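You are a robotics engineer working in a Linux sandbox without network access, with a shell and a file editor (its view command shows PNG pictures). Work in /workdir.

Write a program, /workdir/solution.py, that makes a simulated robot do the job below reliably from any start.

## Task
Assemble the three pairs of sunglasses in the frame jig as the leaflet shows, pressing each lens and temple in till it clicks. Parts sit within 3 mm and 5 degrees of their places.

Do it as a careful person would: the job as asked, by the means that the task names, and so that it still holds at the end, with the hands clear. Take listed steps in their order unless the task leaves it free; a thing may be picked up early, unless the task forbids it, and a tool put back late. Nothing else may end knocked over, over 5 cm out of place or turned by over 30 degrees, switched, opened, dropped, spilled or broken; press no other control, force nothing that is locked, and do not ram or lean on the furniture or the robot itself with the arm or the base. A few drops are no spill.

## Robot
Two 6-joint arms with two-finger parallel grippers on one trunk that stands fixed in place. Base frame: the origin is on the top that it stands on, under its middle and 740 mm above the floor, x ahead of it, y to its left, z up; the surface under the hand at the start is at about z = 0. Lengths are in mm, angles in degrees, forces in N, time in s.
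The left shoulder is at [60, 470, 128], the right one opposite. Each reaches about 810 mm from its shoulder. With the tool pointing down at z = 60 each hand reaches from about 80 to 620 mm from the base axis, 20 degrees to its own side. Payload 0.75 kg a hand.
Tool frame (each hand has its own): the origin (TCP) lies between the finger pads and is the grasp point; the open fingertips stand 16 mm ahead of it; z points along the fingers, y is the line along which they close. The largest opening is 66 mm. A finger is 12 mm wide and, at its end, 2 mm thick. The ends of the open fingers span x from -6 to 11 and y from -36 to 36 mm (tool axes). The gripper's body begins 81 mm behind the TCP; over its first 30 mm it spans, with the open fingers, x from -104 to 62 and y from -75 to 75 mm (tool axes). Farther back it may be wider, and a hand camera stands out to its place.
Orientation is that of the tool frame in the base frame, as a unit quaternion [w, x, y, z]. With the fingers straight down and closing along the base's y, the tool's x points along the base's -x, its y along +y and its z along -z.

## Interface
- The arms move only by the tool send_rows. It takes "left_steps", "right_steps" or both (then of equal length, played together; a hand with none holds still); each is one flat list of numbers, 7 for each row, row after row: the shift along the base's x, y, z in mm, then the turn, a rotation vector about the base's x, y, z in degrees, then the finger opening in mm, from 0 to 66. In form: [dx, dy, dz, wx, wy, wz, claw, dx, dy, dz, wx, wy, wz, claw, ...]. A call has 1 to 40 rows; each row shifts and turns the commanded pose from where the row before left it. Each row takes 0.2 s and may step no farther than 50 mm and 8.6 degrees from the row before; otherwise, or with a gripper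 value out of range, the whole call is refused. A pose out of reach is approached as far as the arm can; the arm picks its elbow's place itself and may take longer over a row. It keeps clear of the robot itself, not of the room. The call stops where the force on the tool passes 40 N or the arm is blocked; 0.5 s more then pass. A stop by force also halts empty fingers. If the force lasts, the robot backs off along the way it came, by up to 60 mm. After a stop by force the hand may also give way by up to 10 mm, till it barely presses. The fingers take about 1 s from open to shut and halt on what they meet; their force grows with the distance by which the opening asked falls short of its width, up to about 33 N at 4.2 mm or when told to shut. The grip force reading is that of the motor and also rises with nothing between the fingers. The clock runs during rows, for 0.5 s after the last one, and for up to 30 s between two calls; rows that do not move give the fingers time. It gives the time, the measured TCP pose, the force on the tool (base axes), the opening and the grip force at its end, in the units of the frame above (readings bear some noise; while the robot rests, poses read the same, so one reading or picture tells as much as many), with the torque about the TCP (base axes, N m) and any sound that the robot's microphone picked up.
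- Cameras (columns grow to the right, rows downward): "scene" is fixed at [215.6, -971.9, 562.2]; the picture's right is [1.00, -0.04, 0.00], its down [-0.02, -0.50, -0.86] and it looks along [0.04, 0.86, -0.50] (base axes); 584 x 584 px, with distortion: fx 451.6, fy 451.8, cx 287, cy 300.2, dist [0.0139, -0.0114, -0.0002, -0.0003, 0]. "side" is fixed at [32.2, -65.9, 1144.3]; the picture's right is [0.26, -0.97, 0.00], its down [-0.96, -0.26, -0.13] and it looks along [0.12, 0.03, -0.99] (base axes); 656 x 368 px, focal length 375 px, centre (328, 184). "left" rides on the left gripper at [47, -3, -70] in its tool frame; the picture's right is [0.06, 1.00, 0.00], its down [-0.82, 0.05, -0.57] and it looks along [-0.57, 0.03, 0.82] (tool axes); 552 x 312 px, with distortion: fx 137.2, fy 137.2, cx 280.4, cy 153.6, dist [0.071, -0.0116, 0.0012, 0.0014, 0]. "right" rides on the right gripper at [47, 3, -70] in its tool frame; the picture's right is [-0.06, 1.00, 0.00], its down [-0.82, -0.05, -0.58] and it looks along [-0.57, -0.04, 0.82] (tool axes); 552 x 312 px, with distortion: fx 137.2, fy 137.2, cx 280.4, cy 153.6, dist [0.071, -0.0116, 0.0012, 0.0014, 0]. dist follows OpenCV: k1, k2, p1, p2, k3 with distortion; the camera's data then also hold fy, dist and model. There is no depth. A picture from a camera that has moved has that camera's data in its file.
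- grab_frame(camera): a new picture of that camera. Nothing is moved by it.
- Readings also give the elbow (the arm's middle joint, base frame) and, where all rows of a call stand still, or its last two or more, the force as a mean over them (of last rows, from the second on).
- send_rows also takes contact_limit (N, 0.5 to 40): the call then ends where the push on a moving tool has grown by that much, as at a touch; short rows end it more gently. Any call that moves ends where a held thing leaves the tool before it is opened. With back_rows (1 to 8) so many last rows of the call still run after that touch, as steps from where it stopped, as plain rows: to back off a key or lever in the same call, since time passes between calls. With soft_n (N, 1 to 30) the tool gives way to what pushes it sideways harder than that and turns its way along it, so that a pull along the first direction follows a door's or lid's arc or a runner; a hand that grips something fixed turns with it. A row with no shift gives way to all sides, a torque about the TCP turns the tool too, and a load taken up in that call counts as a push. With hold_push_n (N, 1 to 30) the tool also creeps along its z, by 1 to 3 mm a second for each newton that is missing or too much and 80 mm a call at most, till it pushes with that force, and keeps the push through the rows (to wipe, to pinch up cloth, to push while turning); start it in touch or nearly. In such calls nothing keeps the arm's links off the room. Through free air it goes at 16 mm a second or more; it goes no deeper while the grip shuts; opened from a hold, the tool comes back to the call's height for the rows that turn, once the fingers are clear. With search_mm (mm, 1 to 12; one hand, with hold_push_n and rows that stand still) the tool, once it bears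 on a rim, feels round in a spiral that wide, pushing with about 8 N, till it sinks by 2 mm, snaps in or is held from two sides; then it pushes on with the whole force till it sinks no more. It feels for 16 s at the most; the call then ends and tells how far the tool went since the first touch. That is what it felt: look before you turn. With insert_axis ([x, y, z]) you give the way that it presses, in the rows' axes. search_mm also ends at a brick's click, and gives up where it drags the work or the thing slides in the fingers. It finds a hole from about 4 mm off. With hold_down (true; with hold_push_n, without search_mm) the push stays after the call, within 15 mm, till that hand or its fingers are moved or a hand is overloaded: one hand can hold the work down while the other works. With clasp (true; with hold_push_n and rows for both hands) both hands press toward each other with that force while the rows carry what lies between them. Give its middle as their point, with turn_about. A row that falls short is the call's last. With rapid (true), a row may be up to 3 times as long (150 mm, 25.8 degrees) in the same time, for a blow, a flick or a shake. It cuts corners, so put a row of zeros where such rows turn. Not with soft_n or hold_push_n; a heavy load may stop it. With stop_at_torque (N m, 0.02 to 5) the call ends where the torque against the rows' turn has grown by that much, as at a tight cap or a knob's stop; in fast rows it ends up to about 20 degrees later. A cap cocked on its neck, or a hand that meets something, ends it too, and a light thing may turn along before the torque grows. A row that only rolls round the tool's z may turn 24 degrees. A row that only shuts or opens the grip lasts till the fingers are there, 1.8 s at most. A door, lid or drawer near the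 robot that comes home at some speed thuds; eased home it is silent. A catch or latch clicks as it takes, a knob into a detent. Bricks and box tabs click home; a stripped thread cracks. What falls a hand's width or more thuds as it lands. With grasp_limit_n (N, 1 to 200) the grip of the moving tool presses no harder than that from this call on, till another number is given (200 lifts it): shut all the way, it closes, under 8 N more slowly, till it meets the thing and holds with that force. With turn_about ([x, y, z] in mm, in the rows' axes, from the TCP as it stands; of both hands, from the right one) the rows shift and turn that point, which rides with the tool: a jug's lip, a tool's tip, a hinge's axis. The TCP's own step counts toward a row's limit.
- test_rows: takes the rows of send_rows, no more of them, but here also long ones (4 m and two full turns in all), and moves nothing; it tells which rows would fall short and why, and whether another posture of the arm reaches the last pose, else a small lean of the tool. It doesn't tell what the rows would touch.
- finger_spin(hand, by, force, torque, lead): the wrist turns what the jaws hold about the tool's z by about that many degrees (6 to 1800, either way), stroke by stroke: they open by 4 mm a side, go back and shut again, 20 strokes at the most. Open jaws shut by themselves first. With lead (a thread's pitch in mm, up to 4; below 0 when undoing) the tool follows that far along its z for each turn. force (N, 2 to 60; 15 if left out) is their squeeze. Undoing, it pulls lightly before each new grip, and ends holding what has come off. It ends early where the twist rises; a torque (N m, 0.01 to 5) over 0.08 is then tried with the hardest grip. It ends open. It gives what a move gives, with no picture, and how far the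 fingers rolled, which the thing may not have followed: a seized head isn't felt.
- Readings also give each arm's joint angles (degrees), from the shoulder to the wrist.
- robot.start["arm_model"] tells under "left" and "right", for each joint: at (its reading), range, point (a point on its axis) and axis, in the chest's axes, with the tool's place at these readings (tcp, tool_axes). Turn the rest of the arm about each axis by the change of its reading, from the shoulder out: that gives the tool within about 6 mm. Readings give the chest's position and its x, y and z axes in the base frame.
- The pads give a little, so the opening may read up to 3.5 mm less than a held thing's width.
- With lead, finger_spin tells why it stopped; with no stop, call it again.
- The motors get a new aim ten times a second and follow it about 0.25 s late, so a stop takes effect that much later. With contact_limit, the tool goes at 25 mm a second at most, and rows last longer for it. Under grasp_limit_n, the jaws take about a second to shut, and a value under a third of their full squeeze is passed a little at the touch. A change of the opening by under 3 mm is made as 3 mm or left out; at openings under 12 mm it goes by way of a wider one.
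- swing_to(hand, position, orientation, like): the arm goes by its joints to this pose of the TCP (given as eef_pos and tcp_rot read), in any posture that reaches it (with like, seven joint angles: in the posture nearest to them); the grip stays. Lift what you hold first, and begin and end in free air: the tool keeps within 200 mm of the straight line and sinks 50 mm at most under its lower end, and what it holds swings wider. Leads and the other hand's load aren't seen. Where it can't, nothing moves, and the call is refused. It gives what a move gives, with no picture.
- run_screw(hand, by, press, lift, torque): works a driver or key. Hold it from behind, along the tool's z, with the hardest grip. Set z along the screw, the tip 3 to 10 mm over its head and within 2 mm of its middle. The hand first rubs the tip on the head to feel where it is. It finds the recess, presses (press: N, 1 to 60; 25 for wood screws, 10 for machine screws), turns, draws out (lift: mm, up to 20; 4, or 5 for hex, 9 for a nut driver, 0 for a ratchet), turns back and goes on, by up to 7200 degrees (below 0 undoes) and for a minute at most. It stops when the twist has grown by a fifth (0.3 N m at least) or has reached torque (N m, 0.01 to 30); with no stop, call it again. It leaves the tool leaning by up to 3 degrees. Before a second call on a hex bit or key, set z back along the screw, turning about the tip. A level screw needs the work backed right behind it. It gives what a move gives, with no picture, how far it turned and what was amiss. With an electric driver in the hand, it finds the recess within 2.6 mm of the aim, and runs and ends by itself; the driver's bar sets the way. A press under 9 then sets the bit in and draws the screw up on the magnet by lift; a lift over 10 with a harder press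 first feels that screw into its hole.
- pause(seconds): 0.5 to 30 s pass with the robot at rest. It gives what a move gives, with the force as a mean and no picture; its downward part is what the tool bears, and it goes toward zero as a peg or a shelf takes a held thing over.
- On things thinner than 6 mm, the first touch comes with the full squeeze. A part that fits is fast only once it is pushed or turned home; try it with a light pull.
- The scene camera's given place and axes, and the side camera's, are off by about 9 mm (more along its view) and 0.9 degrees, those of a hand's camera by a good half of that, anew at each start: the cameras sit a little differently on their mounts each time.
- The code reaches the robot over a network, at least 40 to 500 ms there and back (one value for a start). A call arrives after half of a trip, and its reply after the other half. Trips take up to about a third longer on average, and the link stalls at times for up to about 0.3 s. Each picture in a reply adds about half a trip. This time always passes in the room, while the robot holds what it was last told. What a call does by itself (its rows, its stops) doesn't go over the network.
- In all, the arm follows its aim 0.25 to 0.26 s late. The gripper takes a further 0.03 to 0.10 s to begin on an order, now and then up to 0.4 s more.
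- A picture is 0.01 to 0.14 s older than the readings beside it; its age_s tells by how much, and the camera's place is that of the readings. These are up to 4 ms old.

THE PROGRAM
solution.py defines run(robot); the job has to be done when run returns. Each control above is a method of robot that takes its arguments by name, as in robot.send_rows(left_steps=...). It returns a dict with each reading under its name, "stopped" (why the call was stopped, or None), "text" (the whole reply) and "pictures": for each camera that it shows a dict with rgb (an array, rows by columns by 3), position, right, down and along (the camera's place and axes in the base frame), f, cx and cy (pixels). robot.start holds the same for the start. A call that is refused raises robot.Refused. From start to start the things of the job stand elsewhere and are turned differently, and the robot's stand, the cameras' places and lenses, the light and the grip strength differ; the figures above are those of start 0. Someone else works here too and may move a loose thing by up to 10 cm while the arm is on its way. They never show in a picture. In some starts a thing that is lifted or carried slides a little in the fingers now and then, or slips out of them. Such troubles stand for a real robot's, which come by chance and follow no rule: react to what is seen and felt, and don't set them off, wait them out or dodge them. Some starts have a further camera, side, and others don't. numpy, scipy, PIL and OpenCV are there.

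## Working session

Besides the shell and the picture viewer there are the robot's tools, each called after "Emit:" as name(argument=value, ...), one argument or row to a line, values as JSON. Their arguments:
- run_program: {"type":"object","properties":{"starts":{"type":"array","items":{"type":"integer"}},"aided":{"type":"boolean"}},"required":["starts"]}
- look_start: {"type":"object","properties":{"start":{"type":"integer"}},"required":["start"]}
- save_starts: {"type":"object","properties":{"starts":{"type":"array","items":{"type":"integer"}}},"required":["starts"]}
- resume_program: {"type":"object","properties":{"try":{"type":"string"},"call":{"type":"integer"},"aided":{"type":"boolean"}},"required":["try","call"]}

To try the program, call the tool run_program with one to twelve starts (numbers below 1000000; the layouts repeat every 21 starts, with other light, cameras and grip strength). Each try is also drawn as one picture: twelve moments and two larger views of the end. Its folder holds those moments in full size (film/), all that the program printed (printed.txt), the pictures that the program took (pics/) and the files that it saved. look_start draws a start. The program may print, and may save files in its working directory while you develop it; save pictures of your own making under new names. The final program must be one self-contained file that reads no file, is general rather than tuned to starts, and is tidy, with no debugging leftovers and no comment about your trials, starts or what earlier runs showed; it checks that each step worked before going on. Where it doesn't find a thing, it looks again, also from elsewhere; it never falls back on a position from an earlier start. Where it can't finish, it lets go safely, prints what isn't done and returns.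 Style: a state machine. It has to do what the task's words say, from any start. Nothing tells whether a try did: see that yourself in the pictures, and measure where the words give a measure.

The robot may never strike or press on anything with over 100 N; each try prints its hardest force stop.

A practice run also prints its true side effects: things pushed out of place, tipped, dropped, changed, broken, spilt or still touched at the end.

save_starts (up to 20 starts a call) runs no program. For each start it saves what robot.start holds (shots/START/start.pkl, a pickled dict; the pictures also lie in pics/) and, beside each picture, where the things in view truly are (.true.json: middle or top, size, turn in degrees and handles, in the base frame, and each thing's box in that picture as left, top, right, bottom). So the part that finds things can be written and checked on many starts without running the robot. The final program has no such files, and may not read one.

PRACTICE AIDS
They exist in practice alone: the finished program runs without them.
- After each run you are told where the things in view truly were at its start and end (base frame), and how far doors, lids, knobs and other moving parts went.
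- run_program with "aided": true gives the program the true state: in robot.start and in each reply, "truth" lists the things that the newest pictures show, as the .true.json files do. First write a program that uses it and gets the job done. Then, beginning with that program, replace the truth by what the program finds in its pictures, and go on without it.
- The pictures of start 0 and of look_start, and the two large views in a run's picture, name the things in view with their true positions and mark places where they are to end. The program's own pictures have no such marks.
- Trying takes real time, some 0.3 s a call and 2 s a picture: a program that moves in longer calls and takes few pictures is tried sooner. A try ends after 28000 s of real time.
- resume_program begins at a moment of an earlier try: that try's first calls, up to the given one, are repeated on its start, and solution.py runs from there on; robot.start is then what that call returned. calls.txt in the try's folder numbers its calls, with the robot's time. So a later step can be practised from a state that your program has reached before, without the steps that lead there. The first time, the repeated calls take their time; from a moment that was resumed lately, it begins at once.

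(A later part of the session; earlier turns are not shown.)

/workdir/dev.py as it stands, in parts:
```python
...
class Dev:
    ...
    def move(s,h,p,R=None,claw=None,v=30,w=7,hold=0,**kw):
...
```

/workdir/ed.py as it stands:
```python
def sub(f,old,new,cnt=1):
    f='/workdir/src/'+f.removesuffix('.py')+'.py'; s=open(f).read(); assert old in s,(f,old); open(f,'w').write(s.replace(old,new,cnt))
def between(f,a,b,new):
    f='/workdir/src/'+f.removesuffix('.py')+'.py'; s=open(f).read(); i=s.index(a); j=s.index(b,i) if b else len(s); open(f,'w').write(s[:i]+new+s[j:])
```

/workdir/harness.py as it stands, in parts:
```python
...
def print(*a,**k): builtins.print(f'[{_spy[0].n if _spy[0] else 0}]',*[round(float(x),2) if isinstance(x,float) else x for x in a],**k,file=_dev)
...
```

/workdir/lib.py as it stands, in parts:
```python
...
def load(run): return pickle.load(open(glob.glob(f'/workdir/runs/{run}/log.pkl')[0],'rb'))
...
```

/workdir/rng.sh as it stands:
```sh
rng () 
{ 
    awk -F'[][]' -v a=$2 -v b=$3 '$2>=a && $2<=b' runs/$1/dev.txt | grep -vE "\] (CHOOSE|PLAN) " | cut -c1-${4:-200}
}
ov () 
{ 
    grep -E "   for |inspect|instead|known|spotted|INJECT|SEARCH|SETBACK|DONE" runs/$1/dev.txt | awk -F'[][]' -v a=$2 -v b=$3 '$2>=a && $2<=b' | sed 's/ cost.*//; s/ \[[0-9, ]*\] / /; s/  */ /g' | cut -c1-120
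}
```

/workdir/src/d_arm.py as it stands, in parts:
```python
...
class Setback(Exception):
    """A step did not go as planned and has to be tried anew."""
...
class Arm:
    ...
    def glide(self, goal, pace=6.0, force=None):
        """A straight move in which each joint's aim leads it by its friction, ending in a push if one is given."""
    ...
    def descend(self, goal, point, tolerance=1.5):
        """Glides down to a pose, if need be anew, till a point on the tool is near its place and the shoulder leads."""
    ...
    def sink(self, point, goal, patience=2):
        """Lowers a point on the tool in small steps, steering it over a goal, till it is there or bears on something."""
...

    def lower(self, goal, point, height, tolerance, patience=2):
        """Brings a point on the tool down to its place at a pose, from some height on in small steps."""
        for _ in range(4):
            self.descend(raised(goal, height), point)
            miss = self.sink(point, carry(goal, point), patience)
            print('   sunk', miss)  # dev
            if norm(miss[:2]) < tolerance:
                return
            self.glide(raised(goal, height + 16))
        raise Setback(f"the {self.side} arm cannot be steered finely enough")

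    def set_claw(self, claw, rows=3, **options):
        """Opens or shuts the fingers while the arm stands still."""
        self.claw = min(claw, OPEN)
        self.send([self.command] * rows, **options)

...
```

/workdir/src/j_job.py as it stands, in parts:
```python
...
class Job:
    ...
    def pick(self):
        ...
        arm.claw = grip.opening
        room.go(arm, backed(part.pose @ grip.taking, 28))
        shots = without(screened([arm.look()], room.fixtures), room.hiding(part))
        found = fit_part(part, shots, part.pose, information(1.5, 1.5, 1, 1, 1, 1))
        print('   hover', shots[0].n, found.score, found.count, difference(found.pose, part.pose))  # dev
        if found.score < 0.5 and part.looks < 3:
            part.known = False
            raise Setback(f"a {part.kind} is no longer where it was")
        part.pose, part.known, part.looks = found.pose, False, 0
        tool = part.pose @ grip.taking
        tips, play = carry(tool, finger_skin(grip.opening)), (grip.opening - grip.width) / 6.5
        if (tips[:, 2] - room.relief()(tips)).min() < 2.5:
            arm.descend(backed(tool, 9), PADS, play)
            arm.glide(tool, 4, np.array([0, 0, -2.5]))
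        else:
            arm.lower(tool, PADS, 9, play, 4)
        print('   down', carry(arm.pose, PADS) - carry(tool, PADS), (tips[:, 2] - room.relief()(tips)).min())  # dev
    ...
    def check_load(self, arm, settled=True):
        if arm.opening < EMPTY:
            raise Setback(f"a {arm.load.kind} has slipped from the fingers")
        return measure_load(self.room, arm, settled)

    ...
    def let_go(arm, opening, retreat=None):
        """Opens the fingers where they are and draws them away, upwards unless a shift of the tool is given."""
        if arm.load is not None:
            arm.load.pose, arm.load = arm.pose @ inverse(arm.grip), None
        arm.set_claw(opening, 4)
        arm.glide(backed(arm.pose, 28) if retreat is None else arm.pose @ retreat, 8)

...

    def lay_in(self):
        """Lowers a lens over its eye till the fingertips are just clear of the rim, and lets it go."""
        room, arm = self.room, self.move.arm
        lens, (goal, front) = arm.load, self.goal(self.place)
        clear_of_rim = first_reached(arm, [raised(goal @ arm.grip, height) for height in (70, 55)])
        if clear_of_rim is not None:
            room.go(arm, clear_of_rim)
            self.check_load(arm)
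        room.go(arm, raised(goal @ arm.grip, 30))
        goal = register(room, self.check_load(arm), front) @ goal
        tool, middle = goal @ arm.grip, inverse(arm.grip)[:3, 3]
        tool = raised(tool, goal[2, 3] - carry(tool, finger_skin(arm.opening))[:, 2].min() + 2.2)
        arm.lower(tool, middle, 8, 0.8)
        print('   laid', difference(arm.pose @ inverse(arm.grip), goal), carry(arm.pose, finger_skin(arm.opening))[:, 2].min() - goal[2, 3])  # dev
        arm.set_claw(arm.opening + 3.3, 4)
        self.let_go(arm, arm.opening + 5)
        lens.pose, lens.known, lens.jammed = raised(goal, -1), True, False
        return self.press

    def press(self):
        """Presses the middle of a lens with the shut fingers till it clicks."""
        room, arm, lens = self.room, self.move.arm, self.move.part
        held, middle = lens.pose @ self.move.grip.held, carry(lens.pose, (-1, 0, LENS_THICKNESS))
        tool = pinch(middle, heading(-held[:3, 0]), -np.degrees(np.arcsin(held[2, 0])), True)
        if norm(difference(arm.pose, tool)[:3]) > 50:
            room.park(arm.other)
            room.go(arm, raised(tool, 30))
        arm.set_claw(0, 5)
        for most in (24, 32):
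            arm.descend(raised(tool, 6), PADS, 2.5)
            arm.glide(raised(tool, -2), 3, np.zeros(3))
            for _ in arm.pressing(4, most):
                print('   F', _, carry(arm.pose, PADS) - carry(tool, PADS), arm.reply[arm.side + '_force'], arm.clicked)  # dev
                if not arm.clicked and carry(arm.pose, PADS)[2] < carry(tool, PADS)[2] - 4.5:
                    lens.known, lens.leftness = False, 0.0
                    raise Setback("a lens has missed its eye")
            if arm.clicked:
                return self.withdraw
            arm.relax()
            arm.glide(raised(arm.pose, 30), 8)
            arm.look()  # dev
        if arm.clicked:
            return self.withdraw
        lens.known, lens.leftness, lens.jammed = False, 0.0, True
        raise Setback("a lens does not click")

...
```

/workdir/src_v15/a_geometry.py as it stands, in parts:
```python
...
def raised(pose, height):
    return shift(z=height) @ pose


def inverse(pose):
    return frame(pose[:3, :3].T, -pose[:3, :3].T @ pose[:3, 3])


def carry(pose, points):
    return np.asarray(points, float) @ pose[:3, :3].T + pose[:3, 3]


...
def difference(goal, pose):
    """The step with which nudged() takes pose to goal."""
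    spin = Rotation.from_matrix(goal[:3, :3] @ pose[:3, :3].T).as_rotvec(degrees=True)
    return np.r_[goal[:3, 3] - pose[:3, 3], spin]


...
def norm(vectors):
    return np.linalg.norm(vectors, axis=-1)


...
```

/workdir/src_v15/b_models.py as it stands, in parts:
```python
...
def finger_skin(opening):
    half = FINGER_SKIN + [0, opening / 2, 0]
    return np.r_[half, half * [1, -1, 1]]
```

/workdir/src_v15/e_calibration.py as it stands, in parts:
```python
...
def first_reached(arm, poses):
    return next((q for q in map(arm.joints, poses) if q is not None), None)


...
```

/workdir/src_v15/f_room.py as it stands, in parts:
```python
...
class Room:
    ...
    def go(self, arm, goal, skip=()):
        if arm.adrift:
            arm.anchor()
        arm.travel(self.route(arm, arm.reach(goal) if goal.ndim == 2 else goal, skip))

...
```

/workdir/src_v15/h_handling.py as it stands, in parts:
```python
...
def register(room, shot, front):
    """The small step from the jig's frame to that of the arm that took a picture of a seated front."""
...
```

View /workdir/v/a.png

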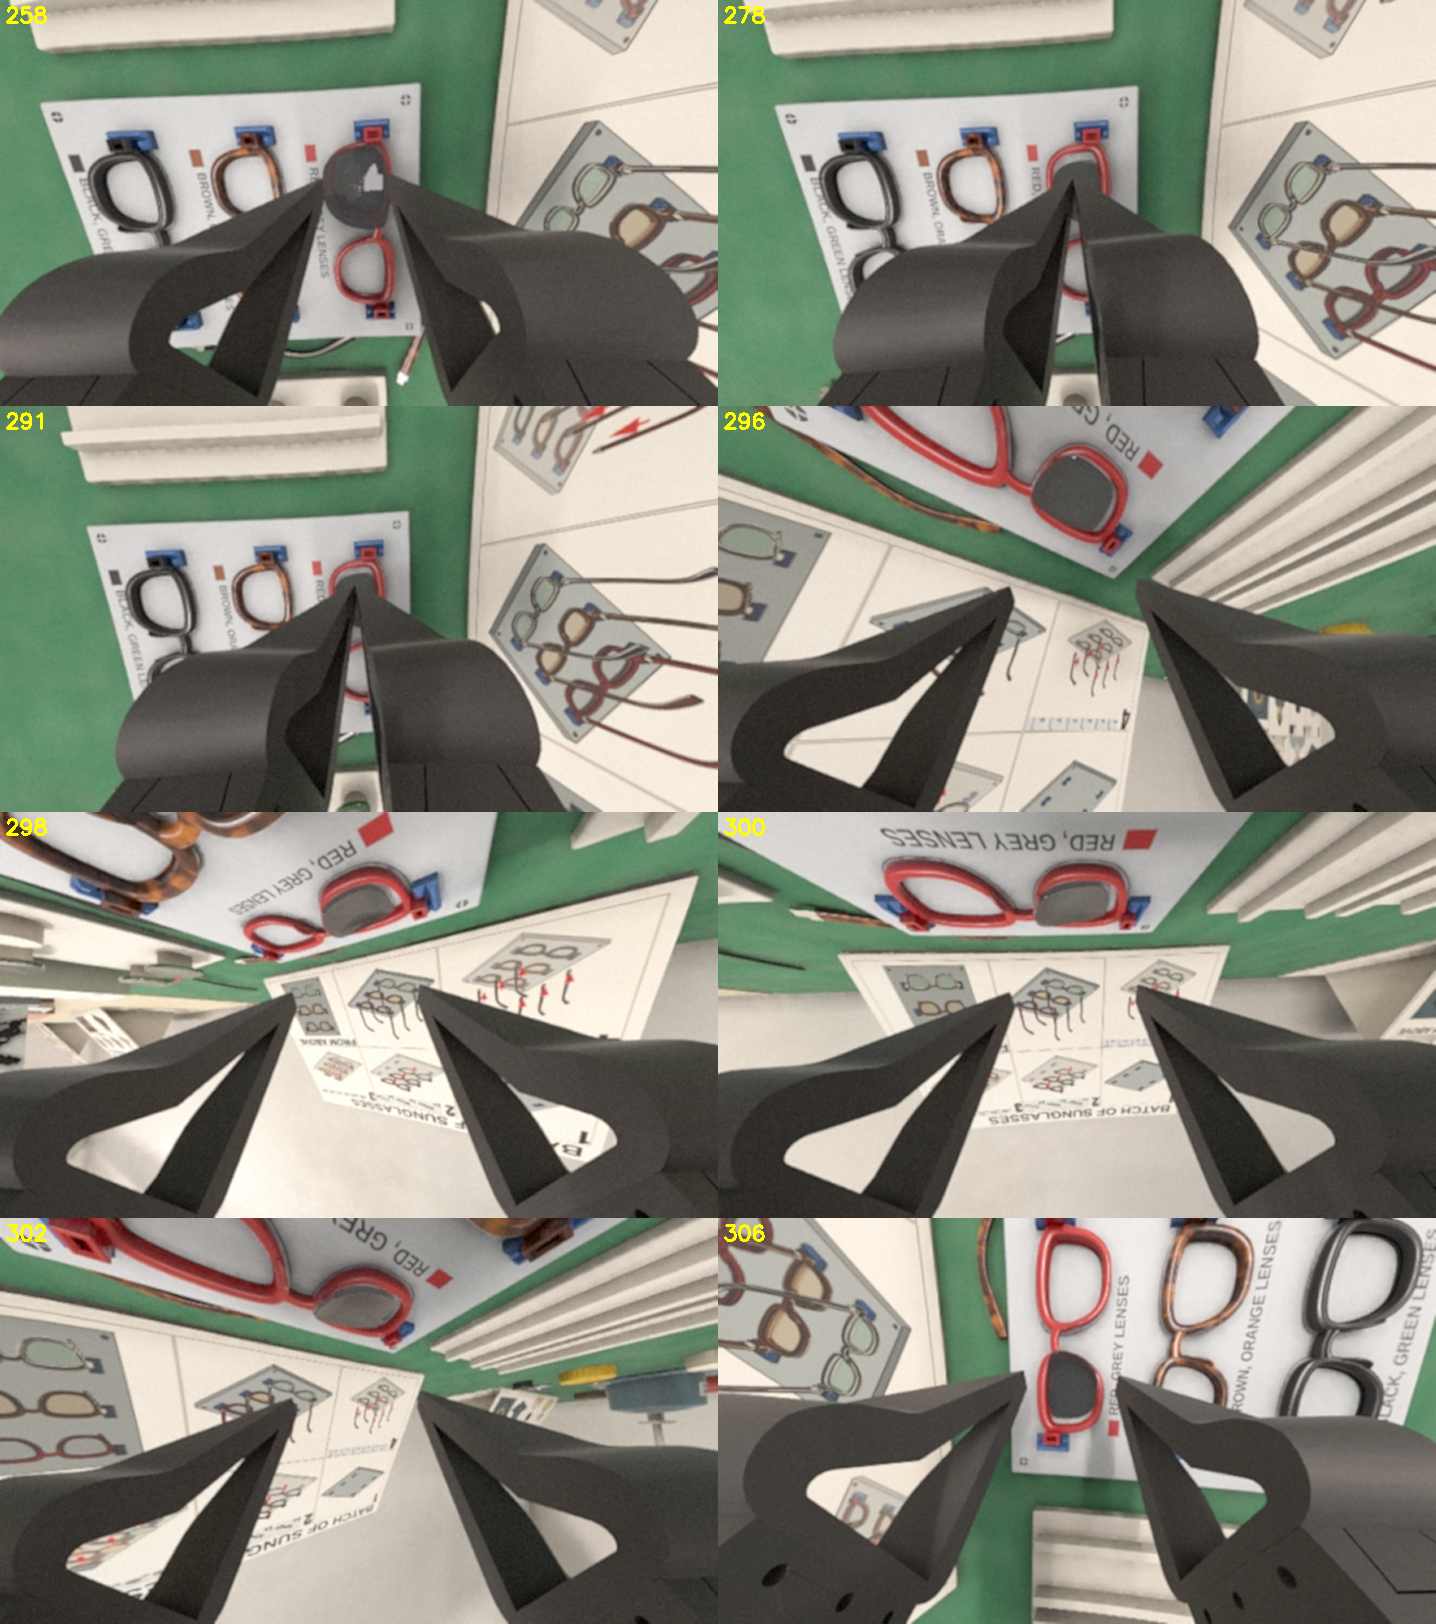

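```bash
cd /workdir && python - <<'EOF'
exec(open('lib.py').read())
for e in load('059_start207'):
    if 251<=e['n']<=268: r=e['r']; print(e['n'],e['kind'],len(e['kw'].get('right_steps',[]))//7,r['t'],r['right_grip_width'],r['right_gripper_force'],r['right_eef_pos'],r['right_force'],r.get('heard'))
EOF
. ./rng.sh; grep -h "laid" runs/05[79]_*/dev.txt | sed 's/.*\]\s*laid//' | tr -d '[]' | awk '{print int($3*2)/2}' | sort -n | uniq -c | tr '\n' ';'; echo; rng 059_start202 296 314 150; rng 059_start215 292 308 150
```

```text
251 send_rows 2 515.2 46.7 0.0 [343.1, -211.9, 39.7] [-6.5, -3.7, 1.0] None
252 send_rows 10 518.9 34.7 9.5 [343.5, -210.8, 39.8] [-2.0, -0.7, 2.1] None
253 send_rows 6 520.9 34.7 9.6 [343.9, -209.5, 69.7] [-0.2, 0.9, -6.3] None
255 send_rows 10 524.0 34.7 9.4 [434.0, 1.7, 103.0] [-9.2, -11.3, -2.7] None
257 send_rows 3 525.8 34.7 10.0 [435.7, 0.1, 63.3] [0.9, 1.8, 4.1] None
259 send_rows 6 528.2 34.7 9.7 [434.0, 2.0, 44.7] [1.3, 0.8, 2.4] None
260 send_rows 2 529.4 34.7 9.9 [434.9, 0.6, 41.5] [-8.6, -9.1, -0.1] None
261 send_rows 2 531.1 33.8 10.2 [434.9, 1.8, 38.5] [-0.7, -0.8, 1.8] None
262 send_rows 2 532.3 33.8 9.3 [434.9, 1.4, 38.5] [-9.0, -8.3, -1.0] None
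263 send_rows 2 533.4 33.8 9.3 [435.2, 1.2, 38.4] [-1.8, -2.4, 1.6] None
264 send_rows 4 535.0 36.8 0.0 [435.8, 0.8, 38.0] [-1.6, -2.4, 1.5] None
265 send_rows 4 536.7 41.9 0.0 [436.0, 0.6, 37.7] [-2.1, -1.8, 2.2] None
266 send_rows 6 538.7 41.9 0.0 [436.6, 1.2, 67.7] [-1.1, 0.4, -4.9] None
267 send_rows 5 542.7 0.2 0.1 [438.3, 0.9, 72.0] [7.8, 7.2, -2.0] None
268 send_rows 8 545.1 0.2 0.1 [434.1, 0.7, 41.0] [2.7, 1.7, 2.9] None
      1 1;      8 1.5;     19 2;     32 2.5;     16 3;     22 3.5;     17 4;      9 4.5;      7 5;      4 5.5;      3 6;      2 6.5;      1 7;      1 7.5;      1 8;      1 9;      1 9.5;
[299]    sunk [-0.72 -1.24 -0.04]
[301]    descend [-0.58 -0.07  1.1 ] [-0.17  0.14  0.12] 0.98
[307]    sunk [-0.52 -1.04 -0.24]
[309]    descend [ 1.1  -0.21  1.97] [ 0.18 -0.17  0.21] 0.86
[311]    sunk [ 0.69  0.59 -0.44]
[312] SETBACK the right arm cannot be steered finely enough ['    arm.lower(tool, middle, 8, 0.8)', '    ~~~~~~~~~^^^^^^^^^^^^^^^^^^^^^^']
[312] RECOVER t 569.5 cpu 88.54
[314] SET_DOWN t 571.9 cpu 88.55
[314]    place [-180.   -150.      0.23] 0.0
[293]    descend [ 0.49 -1.04 -1.68] [-0.06 -0.26 -0.04] 0.65
[299]    sunk [0.72 0.64 0.56]
[301]    descend [0.28 1.16 0.31] [ 0.38 -0.17  0.01] 1.27
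[306]    sunk [0.92 0.17 1.63]
[307] SETBACK the right arm cannot be steered finely enough ['    arm.lower(tool, middle, 8, 0.8)', '    ~~~~~~~~~^^^^^^^^^^^^^^^^^^^^^^']
[307] RECOVER t 609.0 cpu 62.12
```

```bash
cd /workdir && cat > t97.py <<'EOF'
exec(open('lib.py').read())
import re,sys,collections
C=collections.Counter()
for run in sorted(sum([glob.glob('runs/'+a) for a in sys.argv[1:]],[])):
    log={e['n']:e for e in pickle.load(open(run+'/log.pkl','rb'))}
    L=open(run+'/dev.txt').read().split('\n'); side=None
    for l in L:
        m=re.match(r'\[(\d+)\]\s+(\w+) (.*)',l)
        if not m: continue
        n=int(m[1])
        if m[2]=='for': side='left' if ' left cost' in l else 'right'
        if m[2]=='shut': n0=n
        if m[2]=='front': n1=n
        if m[2]=='laid':
            w=[(k,log[k]['r'][side+'_grip_width']) for k in range(n0,n+1) if k in log]
            a=[v for k,v in w if k<=n1]; b=[v for k,v in w if k>n1]
            C[round(a[-1]-a[0],1),round(b[-1]-a[-1],1)]+=1
            if abs(b[-1]-a[-1])>0.15: print(run,n,a,b)
print(sorted(C.items()))
EOF
python t97.py '056_*' '057_*' '059_*' '053_*' | cut -c1-700
```

```text
runs/053_start85 493 [34.7, 34.7, 34.7] [34.7, 34.7, 34.7, 34.7, 34.7, 34.7, 34.7, 34.7, 34.7, 34.7, 34.7, 34.7, 34.7, 34.7, 34.7, 34.7, 34.7, 34.7, 34.7, 34.7, 34.7, 34.7, 34.7, 35.0, 35.0, 35.0, 35.0, 35.0, 35.0, 35.0, 35.0, 35.0, 35.0, 35.0, 35.0]
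runs/053_start92 388 [35.0, 35.0, 35.0] [35.0, 35.0, 35.0, 35.0, 35.0, 35.0, 35.0, 34.8, 34.8, 34.8]
runs/053_start95 360 [34.9, 34.9, 34.9] [34.9, 34.9, 34.9, 34.7, 34.7, 34.7, 34.7, 34.7, 34.7, 34.7, 34.9, 34.7, 34.7, 34.7, 34.7, 34.7, 34.7, 34.9, 34.9, 34.9, 34.9, 34.9, 34.9, 34.9, 34.9, 34.9, 34.7, 34.7, 34.7, 34.9, 34.9, 34.9, 34.9, 34.9, 34.9, 34.9, 34.7, 34.7, 34.7, 34.7, 34.7, 34.7, 34.7, 34.7, 34.7, 34.7, 34.9, 34.9, 34.9, 34.9, 34.9, 34.9, 34.9, 34.9, 34.9, 34.9, 34.7, 34.7]
runs/056_start105 1019 [34.9, 34.9, 34.9] [34.9, 34.9, 34.9, 34.6, 34.6, 34.6, 34.9, 34.6, 34.6, 34.6, 34.6, 34.6, 34.6, 34.6, 34.6, 34.6, 34.6]
runs/056_start107 289 [34.6, 34.6, 34.6] [34.6, 34.6, 34.6, 34.6, 34.6, 34.6, 34.6, 34.6, 34.6, 34.6, 34.6, 34.9, 34.9, 34.9, 34.9, 34.9, 34.9, 34.9, 34.9, 34.6, 34.6, 34.6, 34.6, 34.6, 34.6, 34.9, 34.9, 34.9, 34.9, 34.9]
runs/056_start108 510 [34.8, 34.6, 34.6] [34.6, 34.6, 34.6, 34.6, 34.6, 34.6, 34.6, 34.6, 34.8, 34.8, 34.8, 34.8, 34.8, 34.8, 34.8, 34.8, 34.8, 34.8, 34.8, 34.8, 34.8, 34.8, 34.8]
runs/056_start108 686 [34.6, 34.6, 34.6] [34.8, 34.6, 34.6, 34.6, 34.6, 34.6, 34.6, 34.6, 34.6, 34.6, 34.6, 34.6, 34.6, 34.6, 34.6, 34.6, 34.6, 34.6, 34.6, 34.6, 34.6, 34.6, 34.8, 34.8, 34.8, 34.8, 34.8, 34.8, 34.8, 34.8, 34.8, 34.8, 34.8, 34.8, 34.8, 34.8, 34.8, 34.8, 34.8, 34.8, 34.8, 34.8, 34.8, 34.8, 34.8, 34.8, 34.8, 34.8, 34.8, 34.8, 34.8, 34.8, 34.8, 34.8, 34.8, 34.8, 34.8]
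runs/056_start108 1041 [34.8, 34.8, 34.8] [34.8, 34.8, 34.8, 34.8, 34.8, 34.8, 34.8, 34.8, 34.8, 34.8, 34.8, 34.8, 34.6]
runs/056_start113 410 [35.0, 35.0, 35.0] [35.0, 35.0, 35.0, 35.0, 35.0, 35.0, 34.8, 35.0, 35.0, 35.0, 35.0, 35.0, 35.0, 35.0, 34.8, 34.8]
runs/059_start207 263 [34.7, 34.7, 34.7, 34.7] [34.7, 34.7, 33.8, 33.8, 33.8]
[((-0.3, 0.0), 1), ((-0.2, 0.0), 5), ((-0.2, 0.2), 1), ((-0.1, 0.0), 2), ((0.0, -0.9), 1), ((0.0, -0.3), 1), ((0.0, -0.2), 4), ((0.0, -0.1), 1), ((0.0, 0.0), 256), ((0.0, 0.2), 1), ((0.0, 0.3), 2)]
```

```bash
cd /workdir && grep -h -B1 "   laid" runs/05[79]_*/dev.txt | grep sunk | sed 's/.*sunk//' | tr -d '[]' | awk '{printf "%.1f\n", int($3*2+100.5)/2-50}' | sort -n | uniq -c | tr '\n' ';'; echo; for f in runs/05[79]_*/dev.txt; do awk '/LAY_IN/{c=0} /sunk/{c++} /   laid/{print c}' $f; done | sort -n | uniq -c | tr '\n' ';'; echo; . ./rng.sh; rng 059_start213 640 672 170
```

```text
      5 -2.0;      4 -1.5;      7 -1.0;     34 -0.5;     48 0.0;     28 0.5;     18 1.0;      1 1.5;
    102 1;     33 2;      9 3;      1 4;
[640]    in hand 640 0.92 0.89 103 6.5 [ 0.22  0.08  1.36 -1.19 -1.53 -0.74]
[641]    descend [ 0.71 -0.28 -0.66] [ 0.21 -0.17 -0.35] 1.48
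[645]    front 645 0.99 34 [-2.31 -0.56  1.16  0.05 -0.01  0.11]
[646]    front 646 0.96 142 [ 0.18  0.12  0.54 -0.45  0.33 -0.15]
[646]    plug 0.98 185 [-0.1  -0.76  0.12 -0.27  0.06 -0.06] [-134.98   25.39   45.21]
[646]    leftness 0.62
[646]    over [-0.5   0.21 -5.04  0.78 -0.36 -0.09]
[649]    mouth [0.44 0.02 0.02]
[650]    in [-0.18 -0.88 -1.14]
[651]    in [ 0.12 -0.67 -1.93]
[652]    in [ 0.26 -0.62 -3.04]
[653]    F 3 [ 0.14 -1.04 -5.05 -1.42  1.04 -0.04] [-2.1, -1.2, 6.9] 6.5 False
[654]    F 6 [-0.05 -1.33 -5.16 -1.52  1.1   0.08] [-2.5, -2.8, 9.1] 6.5 False
[655]    F 9 [-0.04 -1.55 -5.26 -1.54  1.22 -0.02] [-0.9, -0.1, 12.3] 6.5 False
[656]    F 12 [ 0.01 -1.5  -5.32 -1.39  1.07  0.04] [-0.5, 1.0, 14.9] 6.5 False
[657]    >> t=1068.5 heard: snap
[657]    F 15 [-0.22 -1.88 -6.23 -1.38  1.04  0.01] [1.6, 5.4, 17.1] 6.5 True
[657] WITHDRAW t 1068.5 cpu 81.33
[660] DONE the brown pair's left temple
[660]    for the black pair's left temple : set aside black temple 1 [-199.12 -335.04    3.43] right cost 1.6 open 19.58 [ -2.89 -17.54 104.49] [ 0.07  0.93 -0.37] []
[660] PICK t 1073.0 cpu 81.5
[664]    hover 664 1.0 122 [-1.44  1.04 -0.33  0.29  0.04 -0.27]
[665]    descend [-0.02 -0.87  0.31] [-0.23 -0.24  0.08] 3.3
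[666]    down [-0.43 -0.02  0.93] -0.56
[667]    >> t=1088.1 stopped in row 1 (right hand): the force on the tool passed its limit at 47 N (the readings are from after the stop); the commanded pose is now the m
[667]    shut 4.0
[669]    in hand 669 0.99 0.99 83 4.0 [ 0.43 -2.    0.12 -0.01 -0.01 -0.89]
[669] SET_DOWN t 1089.9 cpu 82.13
[669]    place [-220.   -295.      3.01] 90.0
[672]    in hand 672 1.0 1.0 82 4.0 [-1.12 -0.79  2.26 -0.04 -1.54 -0.54]
```

```bash
cd /workdir && cat > e25.py <<'EOF'
from ed import *
between('d_arm','    def lower(','    def set_claw','''    def lower(self, goal, point, height, tolerance, patience=2):
        """Brings a point on the tool down to its place at a pose, from some height on in small steps; tells how far above it stays."""
        for leniency in (1, 1, 1.3, 1.7):
            self.descend(raised(goal, height), point)
            miss = self.sink(point, carry(goal, point), patience)
            print('   sunk', miss)  # dev
            if norm(miss[:2]) < leniency * tolerance:
                return -miss[2]
            self.glide(raised(goal, height + 16))
        raise Setback(f"the {self.side} arm cannot be steered finely enough")

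''')
between('j_job','    def lay_in(','    def press(','''    def lay_in(self):
        """Lowers a lens over its eye till the fingertips are just clear of the rim, and lets it go.

        A lens that stirs in the fingers on its way down, or meets the rim too soon, is raised and measured anew.
        """
        room, arm = self.room, self.move.arm
        lens, (eye, front) = arm.load, self.goal(self.place)
        for last in (False, False, True):
            clear_of_rim = first_reached(arm, [raised(eye @ arm.grip, height) for height in (70, 55)])
            if clear_of_rim is not None:
                room.go(arm, clear_of_rim)
                self.check_load(arm)
            room.go(arm, raised(eye @ arm.grip, 30))
            goal, opening = register(room, self.check_load(arm), front) @ eye, arm.opening
            tool, middle = goal @ arm.grip, inverse(arm.grip)[:3, 3]
            tool = raised(tool, goal[2, 3] - carry(tool, finger_skin(opening))[:, 2].min() + 2.2)
            short = arm.lower(tool, middle, 8, 0.8)
            if last or (short < 1.5 and abs(arm.opening - opening) < 0.1):
                break
            print('   anew', short, arm.opening - opening)  # dev
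            arm.glide(raised(arm.pose, 25), 8)
        print('   laid', difference(arm.pose @ inverse(arm.grip), goal), carry(arm.pose, finger_skin(arm.opening))[:, 2].min() - goal[2, 3])  # dev
        arm.set_claw(arm.opening + 3.3, 4)
        self.let_go(arm, arm.opening + 5)
        lens.pose, lens.known = raised(goal, -1), True
        return self.press

''')
sub('j_job','part.pose, part.known, part.looks = found.pose, False, 0','part.pose, part.known, part.jammed, part.looks = found.pose, False, False, 0')
EOF
python e25.py && . ./rng.sh && ov 059_start207 345 960 | grep -v "brown\|black\|DONE" | head -70
```

```text
[345] SETBACK the fingers did not get hold of a lens [' File "solution.py", line 1811, in run', ' state = state()']
[357] inspect red lens 1 0.45 [77.99 36.03 20.18] moved 4.89
[357] known 0.59 0.3 -1
[440] for the red pair's right lens : assemble red lens -1 [ -11.15 -248.51 25.79] right
[546] for the red pair's left lens : assemble red lens 1 [77.99 36.03 20.18] left
[559] SETBACK the fingers did not get hold of a lens [' File "solution.py", line 1811, in run', ' state = state()']
[571] inspect red lens 1 0.39 [78.5 35.6 17.88] moved 4.6
[579] inspect red lens 1 0.39 [78.44 35.36 18.38] moved 0.56
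[579] known 0.59 0.37 -1
[579] for the red pair's left lens : assemble red lens 1 [78.44 35.36 18.38] left
[593] SETBACK the fingers did not get hold of a lens [' File "solution.py", line 1811, in run', ' state = state()']
[605] inspect red lens 1 0.39 [80.36 35.35 17.22] moved 5.26
[613] inspect red lens 1 0.32 [81.24 36.55 14.08] moved 3.47
[613] instead 0.37 [79.25 35.29 20. ]
[613] known 0.6 0.4 -1
[613] for the red pair's left lens : assemble red lens 1 [79.25 35.29 20. ] left
[627] SETBACK the fingers did not get hold of a lens [' File "solution.py", line 1811, in run', ' state = state()']
[639] inspect red lens 1 0.41 [80.23 35.12 17.42] moved 5.14
[639] known 0.59 0.41 1
[639] for the red pair's left lens : assemble red lens 1 [80.23 35.12 17.42] left
[655] SETBACK the fingers did not get hold of a lens [' File "solution.py", line 1811, in run', ' state = state()']
[667] inspect red lens 1 0.39 [78.92 35.03 19.23] moved 2.58
[675] inspect red lens 1 0.38 [79.91 35.57 18.02] moved 1.65
[675] known 0.57 0.49 -1
[675] for the red pair's left lens : assemble red lens 1 [79.91 35.57 18.02] left
[691] SETBACK the fingers did not get hold of a lens [' File "solution.py", line 1811, in run', ' state = state()']
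[703] inspect red lens 1 0.4 [80.19 35.25 17.45] moved 4.19
[711] inspect red lens 1 0.42 [79.09 35.49 20.22] moved 2.99
[711] known 0.61 0.56 -1
[711] for the red pair's left lens : assemble red lens 1 [79.09 35.49 20.22] left
[725] SETBACK the fingers did not get hold of a lens [' File "solution.py", line 1811, in run', ' state = state()']
[733] inspect red lens 1 0.37 [80.67 35.94 15.39] moved 7.38
[737] inspect red lens 1 0.41 [83.69 34.22 13.36] moved 4.02
[737] known 0.56 0.56 -1
[737] for the red pair's left lens : assemble red lens 1 [83.69 34.22 13.36] right
[752] SETBACK the fingers did not get hold of a lens [' File "solution.py", line 1811, in run', ' state = state()']
[758] inspect red lens 1 0.4 [79.46 35.84 17.93] moved 2.01
[762] inspect red lens 1 0.34 [81.7 28.53 14.44] moved 8.41
[762] known 0.59 0.56 -1
[762] for the red pair's left lens : assemble red lens 1 [81.7 28.53 14.44] left
[766] SETBACK a lens is no longer where it was [' File "solution.py", line 1811, in run', ' state = state()']
[774] inspect red lens 1 0.39 [76.18 35.28 20.19] moved 10.45
[774] known 0.63 0.56 1
[774] for the red pair's left lens : assemble red lens 1 [76.18 35.28 20.19] left
[789] SETBACK the fingers did not get hold of a lens [' File "solution.py", line 1811, in run', ' state = state()']
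[797] inspect red lens 1 0.42 [79.63 35.68 17.84] moved 5.03
[797] known 0.57 0.56 1
[797] for the red pair's left lens : assemble red lens 1 [79.63 35.68 17.84] left
[815] SETBACK the fingers did not get hold of a lens [' File "solution.py", line 1811, in run', ' state = state()']
[823] inspect red lens 1 0.4 [75.28 35.91 20.1 ] moved 3.77
[827] inspect red lens 1 0.42 [70.71 35.67 25.08] moved 6.76
[827] known 0.57 0.56 1
[827] for the red pair's left lens : assemble red lens 1 [70.71 35.67 25.08] left
[848] SETBACK the fingers did not get hold of a lens [' File "solution.py", line 1811, in run', ' state = state()']
[856] inspect red lens 1 0.39 [75.73 36.04 20.57] moved 5.27
[860] inspect red lens 1 0.47 [79.26 35.91 19.94] moved 3.59
[860] known 0.5 0.56 -1
[860] for the red pair's left lens : assemble red lens 1 [79.26 35.91 19.94] left
[874] SETBACK the fingers did not get hold of a lens [' File "solution.py", line 1811, in run', ' state = state()']
[882] inspect red lens 1 0.39 [78.73 36.61 17.92] moved 5.57
[886] inspect red lens 1 0.34 [80.78 28.64 14.15] moved 9.06
[886] known 0.62 0.56 -1
[886] for the red pair's left lens : assemble red lens 1 [80.78 28.64 14.15] left
[898] SETBACK the fingers did not get hold of a lens [' File "solution.py", line 1811, in run', ' state = state()']
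[906] inspect red lens 1 0.41 [77.73 35.29 18.76] moved 3.95
[906] known 0.55 0.56 1
[906] for the red pair's left lens : assemble red lens 1 [77.73 35.29 18.76] left
[926] SETBACK the fingers did not get hold of a lens [' File "solution.py", line 1811, in run', ' state = state()']
[934] inspect red lens 1 0.36 [80.08 35.48 18.02] moved 4.96
[938] inspect red lens 1 0.29 [82.8 28.45 14.28] moved 8.42
```

```bash
cd /workdir && cat src/g_finding.py
```

```text
# ---------------------------------------------------------------- finding the fixtures and the parts

WORKPLACE = (-330, 340), (-540, 470)
FIXTURES = {"rest": (REST, 1), "tray": (TRAY, -1), "holder": (HOLDER, -1)}


def blend(chart, shots, height, images):
    """Mean of the images' values at the cells, near cameras counting more; 0 where none sees the cell."""
    total, weights = 0, 1e-3
    for shot, image in zip(shots, images):
        values, seen = chart.view(shot, height, image)
        weight = seen * (300 / norm(chart.points(height) - shot.pose[:3, 3])) ** 6
        total, weights = total + weight * values, weights + weight
    return total / weights


def covered(points, pose, corners, margin):
    """Whether points lie over a box, seen from above."""
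    local = carry(inverse(pose), points)[..., :2]
    return ((local > corners[:, :2].min(0) - margin) & (local < corners[:, :2].max(0) + margin)).all(-1)


def find_fixtures(shots):
    """The leaflet, the front rest, the lens tray and the temple holder, as far as they are seen."""
    chart, pale = Chart(*WORKPLACE, 3.0), [np.float32(paleness(shot.rgb)) for shot in shots]
    cells = chart.points(0)
    taken = covered(cells, np.eye(4), JIG_PLATE, 2)
    points, weights = edge_stamp(LEAFLET[0] * [15, 1, 1], 12)
    foot = points[:, 0] < 30
    score, yaw = chart.sweep([blend(chart, shots, 0, pale) * ~taken], [(points[foot], weights[foot])], np.arange(-20, 21))
    _, pose = chart.peaks(np.where(cells[..., 0] > JIG_PLATE[:, 0].max(), score, -1), yaw, 1, 30)[0]
    found = {"leaflet": (pose @ ry(LEAFLET_LEAN), LEAFLET)}
    taken |= covered(cells, pose, LEAFLET[0] * [60, 1.1, 1], 2)
    for name, (pieces, side) in FIXTURES.items():
        layer = np.where(taken, -1, blend(chart, shots, pieces[0][:, 2].max(), pale))
        score, yaw = chart.sweep([layer], [edge_stamp(pieces[0], 9)], np.arange(-90, 90, 2))
        score, pose = chart.peaks(np.where(side * cells[..., 1] > 0, score, -1), yaw, 1, 30)[0]
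        if score > 0.4:
            found[name] = fit_fixture(pieces, shots, pose).pose, pieces
            taken |= covered(cells, found[name][0], pieces[0], 2)
    return found


def fit_fixture(pieces, shots, pose):
    plate = Model(pieces[:1], "pale", spacing=6.0)
    return fit(lambda at, reach: [group for shot in shots for group in plate.observe(shot, at, reach)],
               pose, information(10, 10, 0.01, 0.01, 0.01, 5), (4, 3, 2, 1))


def tinted(rgb, colour):
    """For each pixel, how much it has the tint of a pair's lenses, or of any pair's, judged against the mat's colour."""
    red, light, blue = np.moveaxis(np.log((rgb + 4) / (np.median(np.r_[rgb[is_mat(rgb)], [(50, 90, 60)]], axis=0) + 4)), -1, 0)
    red, blue = red - light, blue - light
    misfit = {"red": np.hypot((red - 0.47) / 0.15, (blue - 0.31) / 0.1) + np.maximum(light + 0.2, 0) / 0.15,
              "brown": np.maximum(0.9 - red + blue, 0) / 0.25 + np.maximum(red - 1.35, 0) / 0.15,
              "black": np.hypot((red - 1.66 * blue - 0.15) / 0.08, blue / 0.25) + np.maximum(light + 0.15, 0) / 0.15}
    return np.exp(-0.5 * misfit.get(colour, np.min(list(misfit.values()), axis=0)) ** 2)


def disc(shot, distance, radius):
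    """A kernel that covers a radius (mm) in a picture taken from some distance."""
    return cv2.getStructuringElement(cv2.MORPH_ELLIPSE, (2 * min(int(radius * shot.focal[0] / distance), 39) + 3,) * 2)


def cues(shot, distance, part):
    """For each pixel, how much it looks like a given part, and how much like a plug."""
    rgb = cv2.GaussianBlur(shot.rgb, None, 1.2 if part.kind == "lens" else 0.6)
    if part.kind == "lens":
        light = rgb[..., 1] * is_mat(rgb)
        shaded = (1 - light / (cv2.morphologyEx(light, cv2.MORPH_CLOSE, np.ones_like(disc(shot, distance, 26))) + 1)) * is_mat(rgb)
        like = np.float32(np.maximum(tinted(rgb, part.colour), np.clip(4 * shaded - 0.4, 0, 0.85) * (part.colour not in ("red", "brown"))))
        like = cv2.morphologyEx(cv2.GaussianBlur(like, None, 1), cv2.MORPH_OPEN, disc(shot, distance, 4))
        return np.dstack([like, 0 * like])
    kernel = disc(shot, distance, 10)
    light, green, mat = rgb[..., 1].copy(), greenness(rgb), is_mat(rgb)
    ground_light, ground_green = (cv2.morphologyEx(image, cv2.MORPH_CLOSE, kernel) for image in (light, green))
    bare = mat & (green > 0.7 * np.median(np.r_[green[mat], 40]))
    darker = 1.5 * (1 - light / (ground_light + 1)) * ~bare
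    faded = 1.2 * (1 - green / np.maximum(ground_green, 1)) * (ground_green > 0.12 * ground_light + 4)
    dark = np.clip(np.maximum(darker, faded), 0, 1)
    metal = np.clip(3 * rgb.min(-1) / np.percentile(np.r_[light[mat], 120], 60) - 1.5, 0, 1)
    return np.float32(np.dstack([dark, dark * metal]))


def showing(shots, points, count=4):
    """The pictures that show most of the points from near by."""
    worth = [shot.shows(points).mean() / norm(points.mean(0) - shot.pose[:3, 3]) for shot in shots]
    return [shots[k] for k in np.argsort(worth)[::-1][:count] if worth[k] > 0.35 * max(worth)]


def screened(shots, fixtures):
    """The pictures, with a note of what the fixtures hide."""
    for shot in shots:
        shot.surface = np.zeros(shot.free.shape, np.uint8)
        for name, (pose, pieces) in fixtures.items():
            for height in (250,) if name == "leaflet" else (12, 18, 23, 28, 34):
                slices = [np.maximum(piece, [-np.inf, -np.inf, height % 250]) for piece in pieces if piece[:, 2].max() >= height]
                shot.surface = np.maximum(shot.surface, height * shot.cover(slices, pose))
    return shots


def without(shots, parts, margin=1):
    """The pictures with some parts masked out."""
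    shots = [copy.copy(shot) for shot in shots]
    for shot, part in itertools.product(shots, parts):
        shot.free = shot.free & 1 - shot.cover(part.model.pieces, part.pose, margin)
    return shots


def without_flanks(shots, fixtures):
    """The pictures with the fixtures' shaded flanks, which look like temples, masked out."""
    shots = without(shots, [])
    for shot, (pose, pieces) in itertools.product(shots, fixtures.values()):
        for piece in pieces:
            flank = shot.cover([piece], pose) > shot.cover([piece[piece[:, 2] == piece[:, 2].max()]], pose)
            shot.free = shot.free & 1 - cv2.dilate(np.uint8(flank), np.ones((3, 3), np.uint8))
    return shots


def seek(part, shots, axes, spreads, floor=None):
    """Coarse pose at which a part's stamp matches the pictures, and how well, by a narrowing random search.

    The part is shifted along the given axes and turned about them.
    """
    random, (points, weights) = np.random.default_rng(0), part.stamp
    arms, distances = carry(inverse(axes) @ part.pose, points), [norm(part.middle - shot.pose[:3, 3]) for shot in shots]
    images = [cues(shot, distance, part) for shot, distance in zip(shots, distances)]
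    mean, covariance = np.zeros(6), np.diag(np.square(spreads))
    for blur in np.geomspace(4.0, 1.5, 9):
        steps = random.multivariate_normal(mean, covariance, 500)
        spins = Rotation.from_rotvec(steps[:, 3:], degrees=True).as_matrix()
        points = carry(axes, arms @ spins.transpose(0, 2, 1) + steps[:, None, :3])
        total, count = 0.2 * np.array([0.3, 0]), 0.2
        for shot, image, distance in zip(shots, images, distances):
            pixels = shot.pixels(points)
            steepness = min(2 * unit(shot.pose[:3, 3] - part.middle)[2], 1)
            seen = steepness**3 * shot.sees(pixels, points[..., 2])[..., None]
            total = total + seen * shot.sample(pixels, cv2.GaussianBlur(image, None, blur * shot.focal[0] / distance))
            count = count + seen
        match = (total / count * weights).sum((1, 2))
        score = match - 0.002 * norm(steps / spreads) ** 2
        if floor is not None:
            score -= 0.01 * np.abs((points[..., 2] - floor(points))[:, weights[:, 0] > 0].min(1) - 2.5)
        best = steps[np.argsort(-score)[:40]]
        mean, covariance = best.mean(0), 1.2 * np.cov(best.T, ddof=0) + np.outer(best.mean(0) - mean, best.mean(0) - mean)
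    return axes @ nudged(np.eye(4), mean) @ inverse(axes) @ part.pose, float(np.sort(match)[-20])


def fit_part(part, shots, pose, prior, widths=(3, 2, 1, 0.7)):
    return fit(lambda at, reach: [g for shot in shots for g in part.model.observe(shot, at, reach)], pose, prior, widths)


def lying(side, face):
    """Pose of a temple that lies along x on level ground; face is 1 where its left face is on top."""
    return shift(-70, 0, 2.5) @ ry(90) @ rz(90 * face) @ rz(-10 * side)


def redness(part, shots):
    """How much redder than the mat a part is, glare left out."""
    points = carry(part.pose, part.spine[part.spine[:, 2] > 16] if part.kind == "temple" else part.spine)
    colours = [shot.sample(shot.pixels(points)[None])[0][shot.shows(points)] for shot in shots]
    if part.kind != "lens":
        colours = [each[~is_mat(each)] for each in colours]
    colours, mat = (np.concatenate(found + [np.ones((1, 3))]) for found in (colours, [s.rgb[is_mat(s.rgb)] for s in shots]))
    colours = colours[colours.min(1) <= np.percentile(colours.min(1), 60)]
    return np.log((np.median(colours, axis=0) + 3) / (np.median(mat, axis=0) + 3)) @ [1, -1, 0]


def twin(part):
    """The part of the other hand that lies closest to a lens or a temple."""
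    other = Part(part.kind, part.pose, -part.side)
    if part.kind == "temple":
        spin = Rotation.align_vectors(part.points - part.middle, other.spine - other.spine.mean(0))[0].as_matrix()
        other.pose = frame(spin, part.middle - spin @ other.spine.mean(0))
    return other


def variants(part):
    """Other ways in which a lens or a temple may lie at about the same place."""
    if part.kind == "temple":
        return [Part("temple", part.pose @ rz(roll), part.side, part.colour) for roll in range(45, 360, 45)] + [
            Part("temple", part.pose @ rz(180), -part.side, part.colour)]
    return [Part("lens", shift(*part.middle) @ rz(yaw), side, part.colour) for yaw in range(0, 360, 40) for side in (1, -1)]


def examine(part, shots, floor):
    """Fits a part to pictures of the place where it is thought to lie."""
    coarse, match = seek(part, shots, shift(*part.middle), np.array([6, 6, 6, 7, 7, 5.0]), floor)
    found = fit_part(part, shots, coarse, information(4, 4, 4, 5, 5, 5), (2, 1.5, 1, 0.7))
    if part.kind == "lens":
        flat = shift(*found.pose[:2, 3], floor(carry(found.pose, part.spine)).max()) @ rz(heading(found.pose[:3, 0]))
        flat = fit_part(part, shots, flat, information(4, 4, 0.5, 0.5, 0.5, 5))
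        found = flat if flat.score > found.score - 0.06 else found
    part.pose = found.pose
    part.quality = found.score * match - 0.015 * max((part.points[:, 2] - floor(part.points)).min() - 10, 0)
    return part


def leftness(part, shots):
    """By how much the left one of a pair fits the pictures better than the right one."""
    return sum(each.side * fit_part(each, shots, each.pose, information(4, 4, 4, 5, 5, 5), (2, 1, 0.7, 0.5, 0.5)).score
               for each in (part, twin(part)))


def spot(shape, shots, floor, area=WORKPLACE, count=10):
    """Whatever in the pictures looks like a given part, the likeliest first."""
    kind, chart, heights = shape.kind, Chart(*area, 2.0), (3, 12, 22, 36)
    images = [cues(shot, max(shot.pose[2, 3], 100), shape) for shot in shots]
    layers = [[cv2.GaussianBlur(blend(chart, shots, height, [image[..., k].copy() for image in images]), None, 0.8)
               for k in range(2 if kind == "temple" else 1)] for height in heights]
    spotted = []
    for rest in [lying(shape.side, 1), lying(shape.side, -1)] if kind == "temple" else [np.eye(4)]:
        stamps = [(carry(rest, shape.stamp[0])[weights != 0, :2], weights[weights != 0]) for weights in shape.stamp[1].T]
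        peaks = [(score, shift(z=height - 3) @ pose) for height, layer in zip(heights, layers)
                 for score, pose in chart.peaks(*chart.sweep(layer, stamps, np.arange(0, 360, 5)), count, 10)]
        tried = []
        for score, pose in sorted(peaks, key=lambda peak: -peak[0]):
            if score > 0.25 and all(norm(difference(pose, other) * [1, 1, 0, 0, 0, 1]) > 18 for other in tried):
                tried.append(pose)
                part = Part(kind, pose @ rest, shape.side, shape.colour)
                spotted.append(examine(part, showing(shots, part.points), floor))
    distinct = []
    for part in sorted(spotted, key=lambda part: -part.quality):
        if overlap(part, distinct) < 0.45 and all(low < middle < high for middle, (low, high) in zip(part.middle, WORKPLACE)):
            distinct.append(part)
    return distinct


def overlap(part, others):
    """Share of a part that lies where others lie, seen from above."""
    if not others:
        return 0.0
    tree = cKDTree(np.concatenate([other.points for other in others]) * [1, 1, 0.3])
    return np.mean(tree.query(part.points * [1, 1, 0.3])[0] < 5)
```

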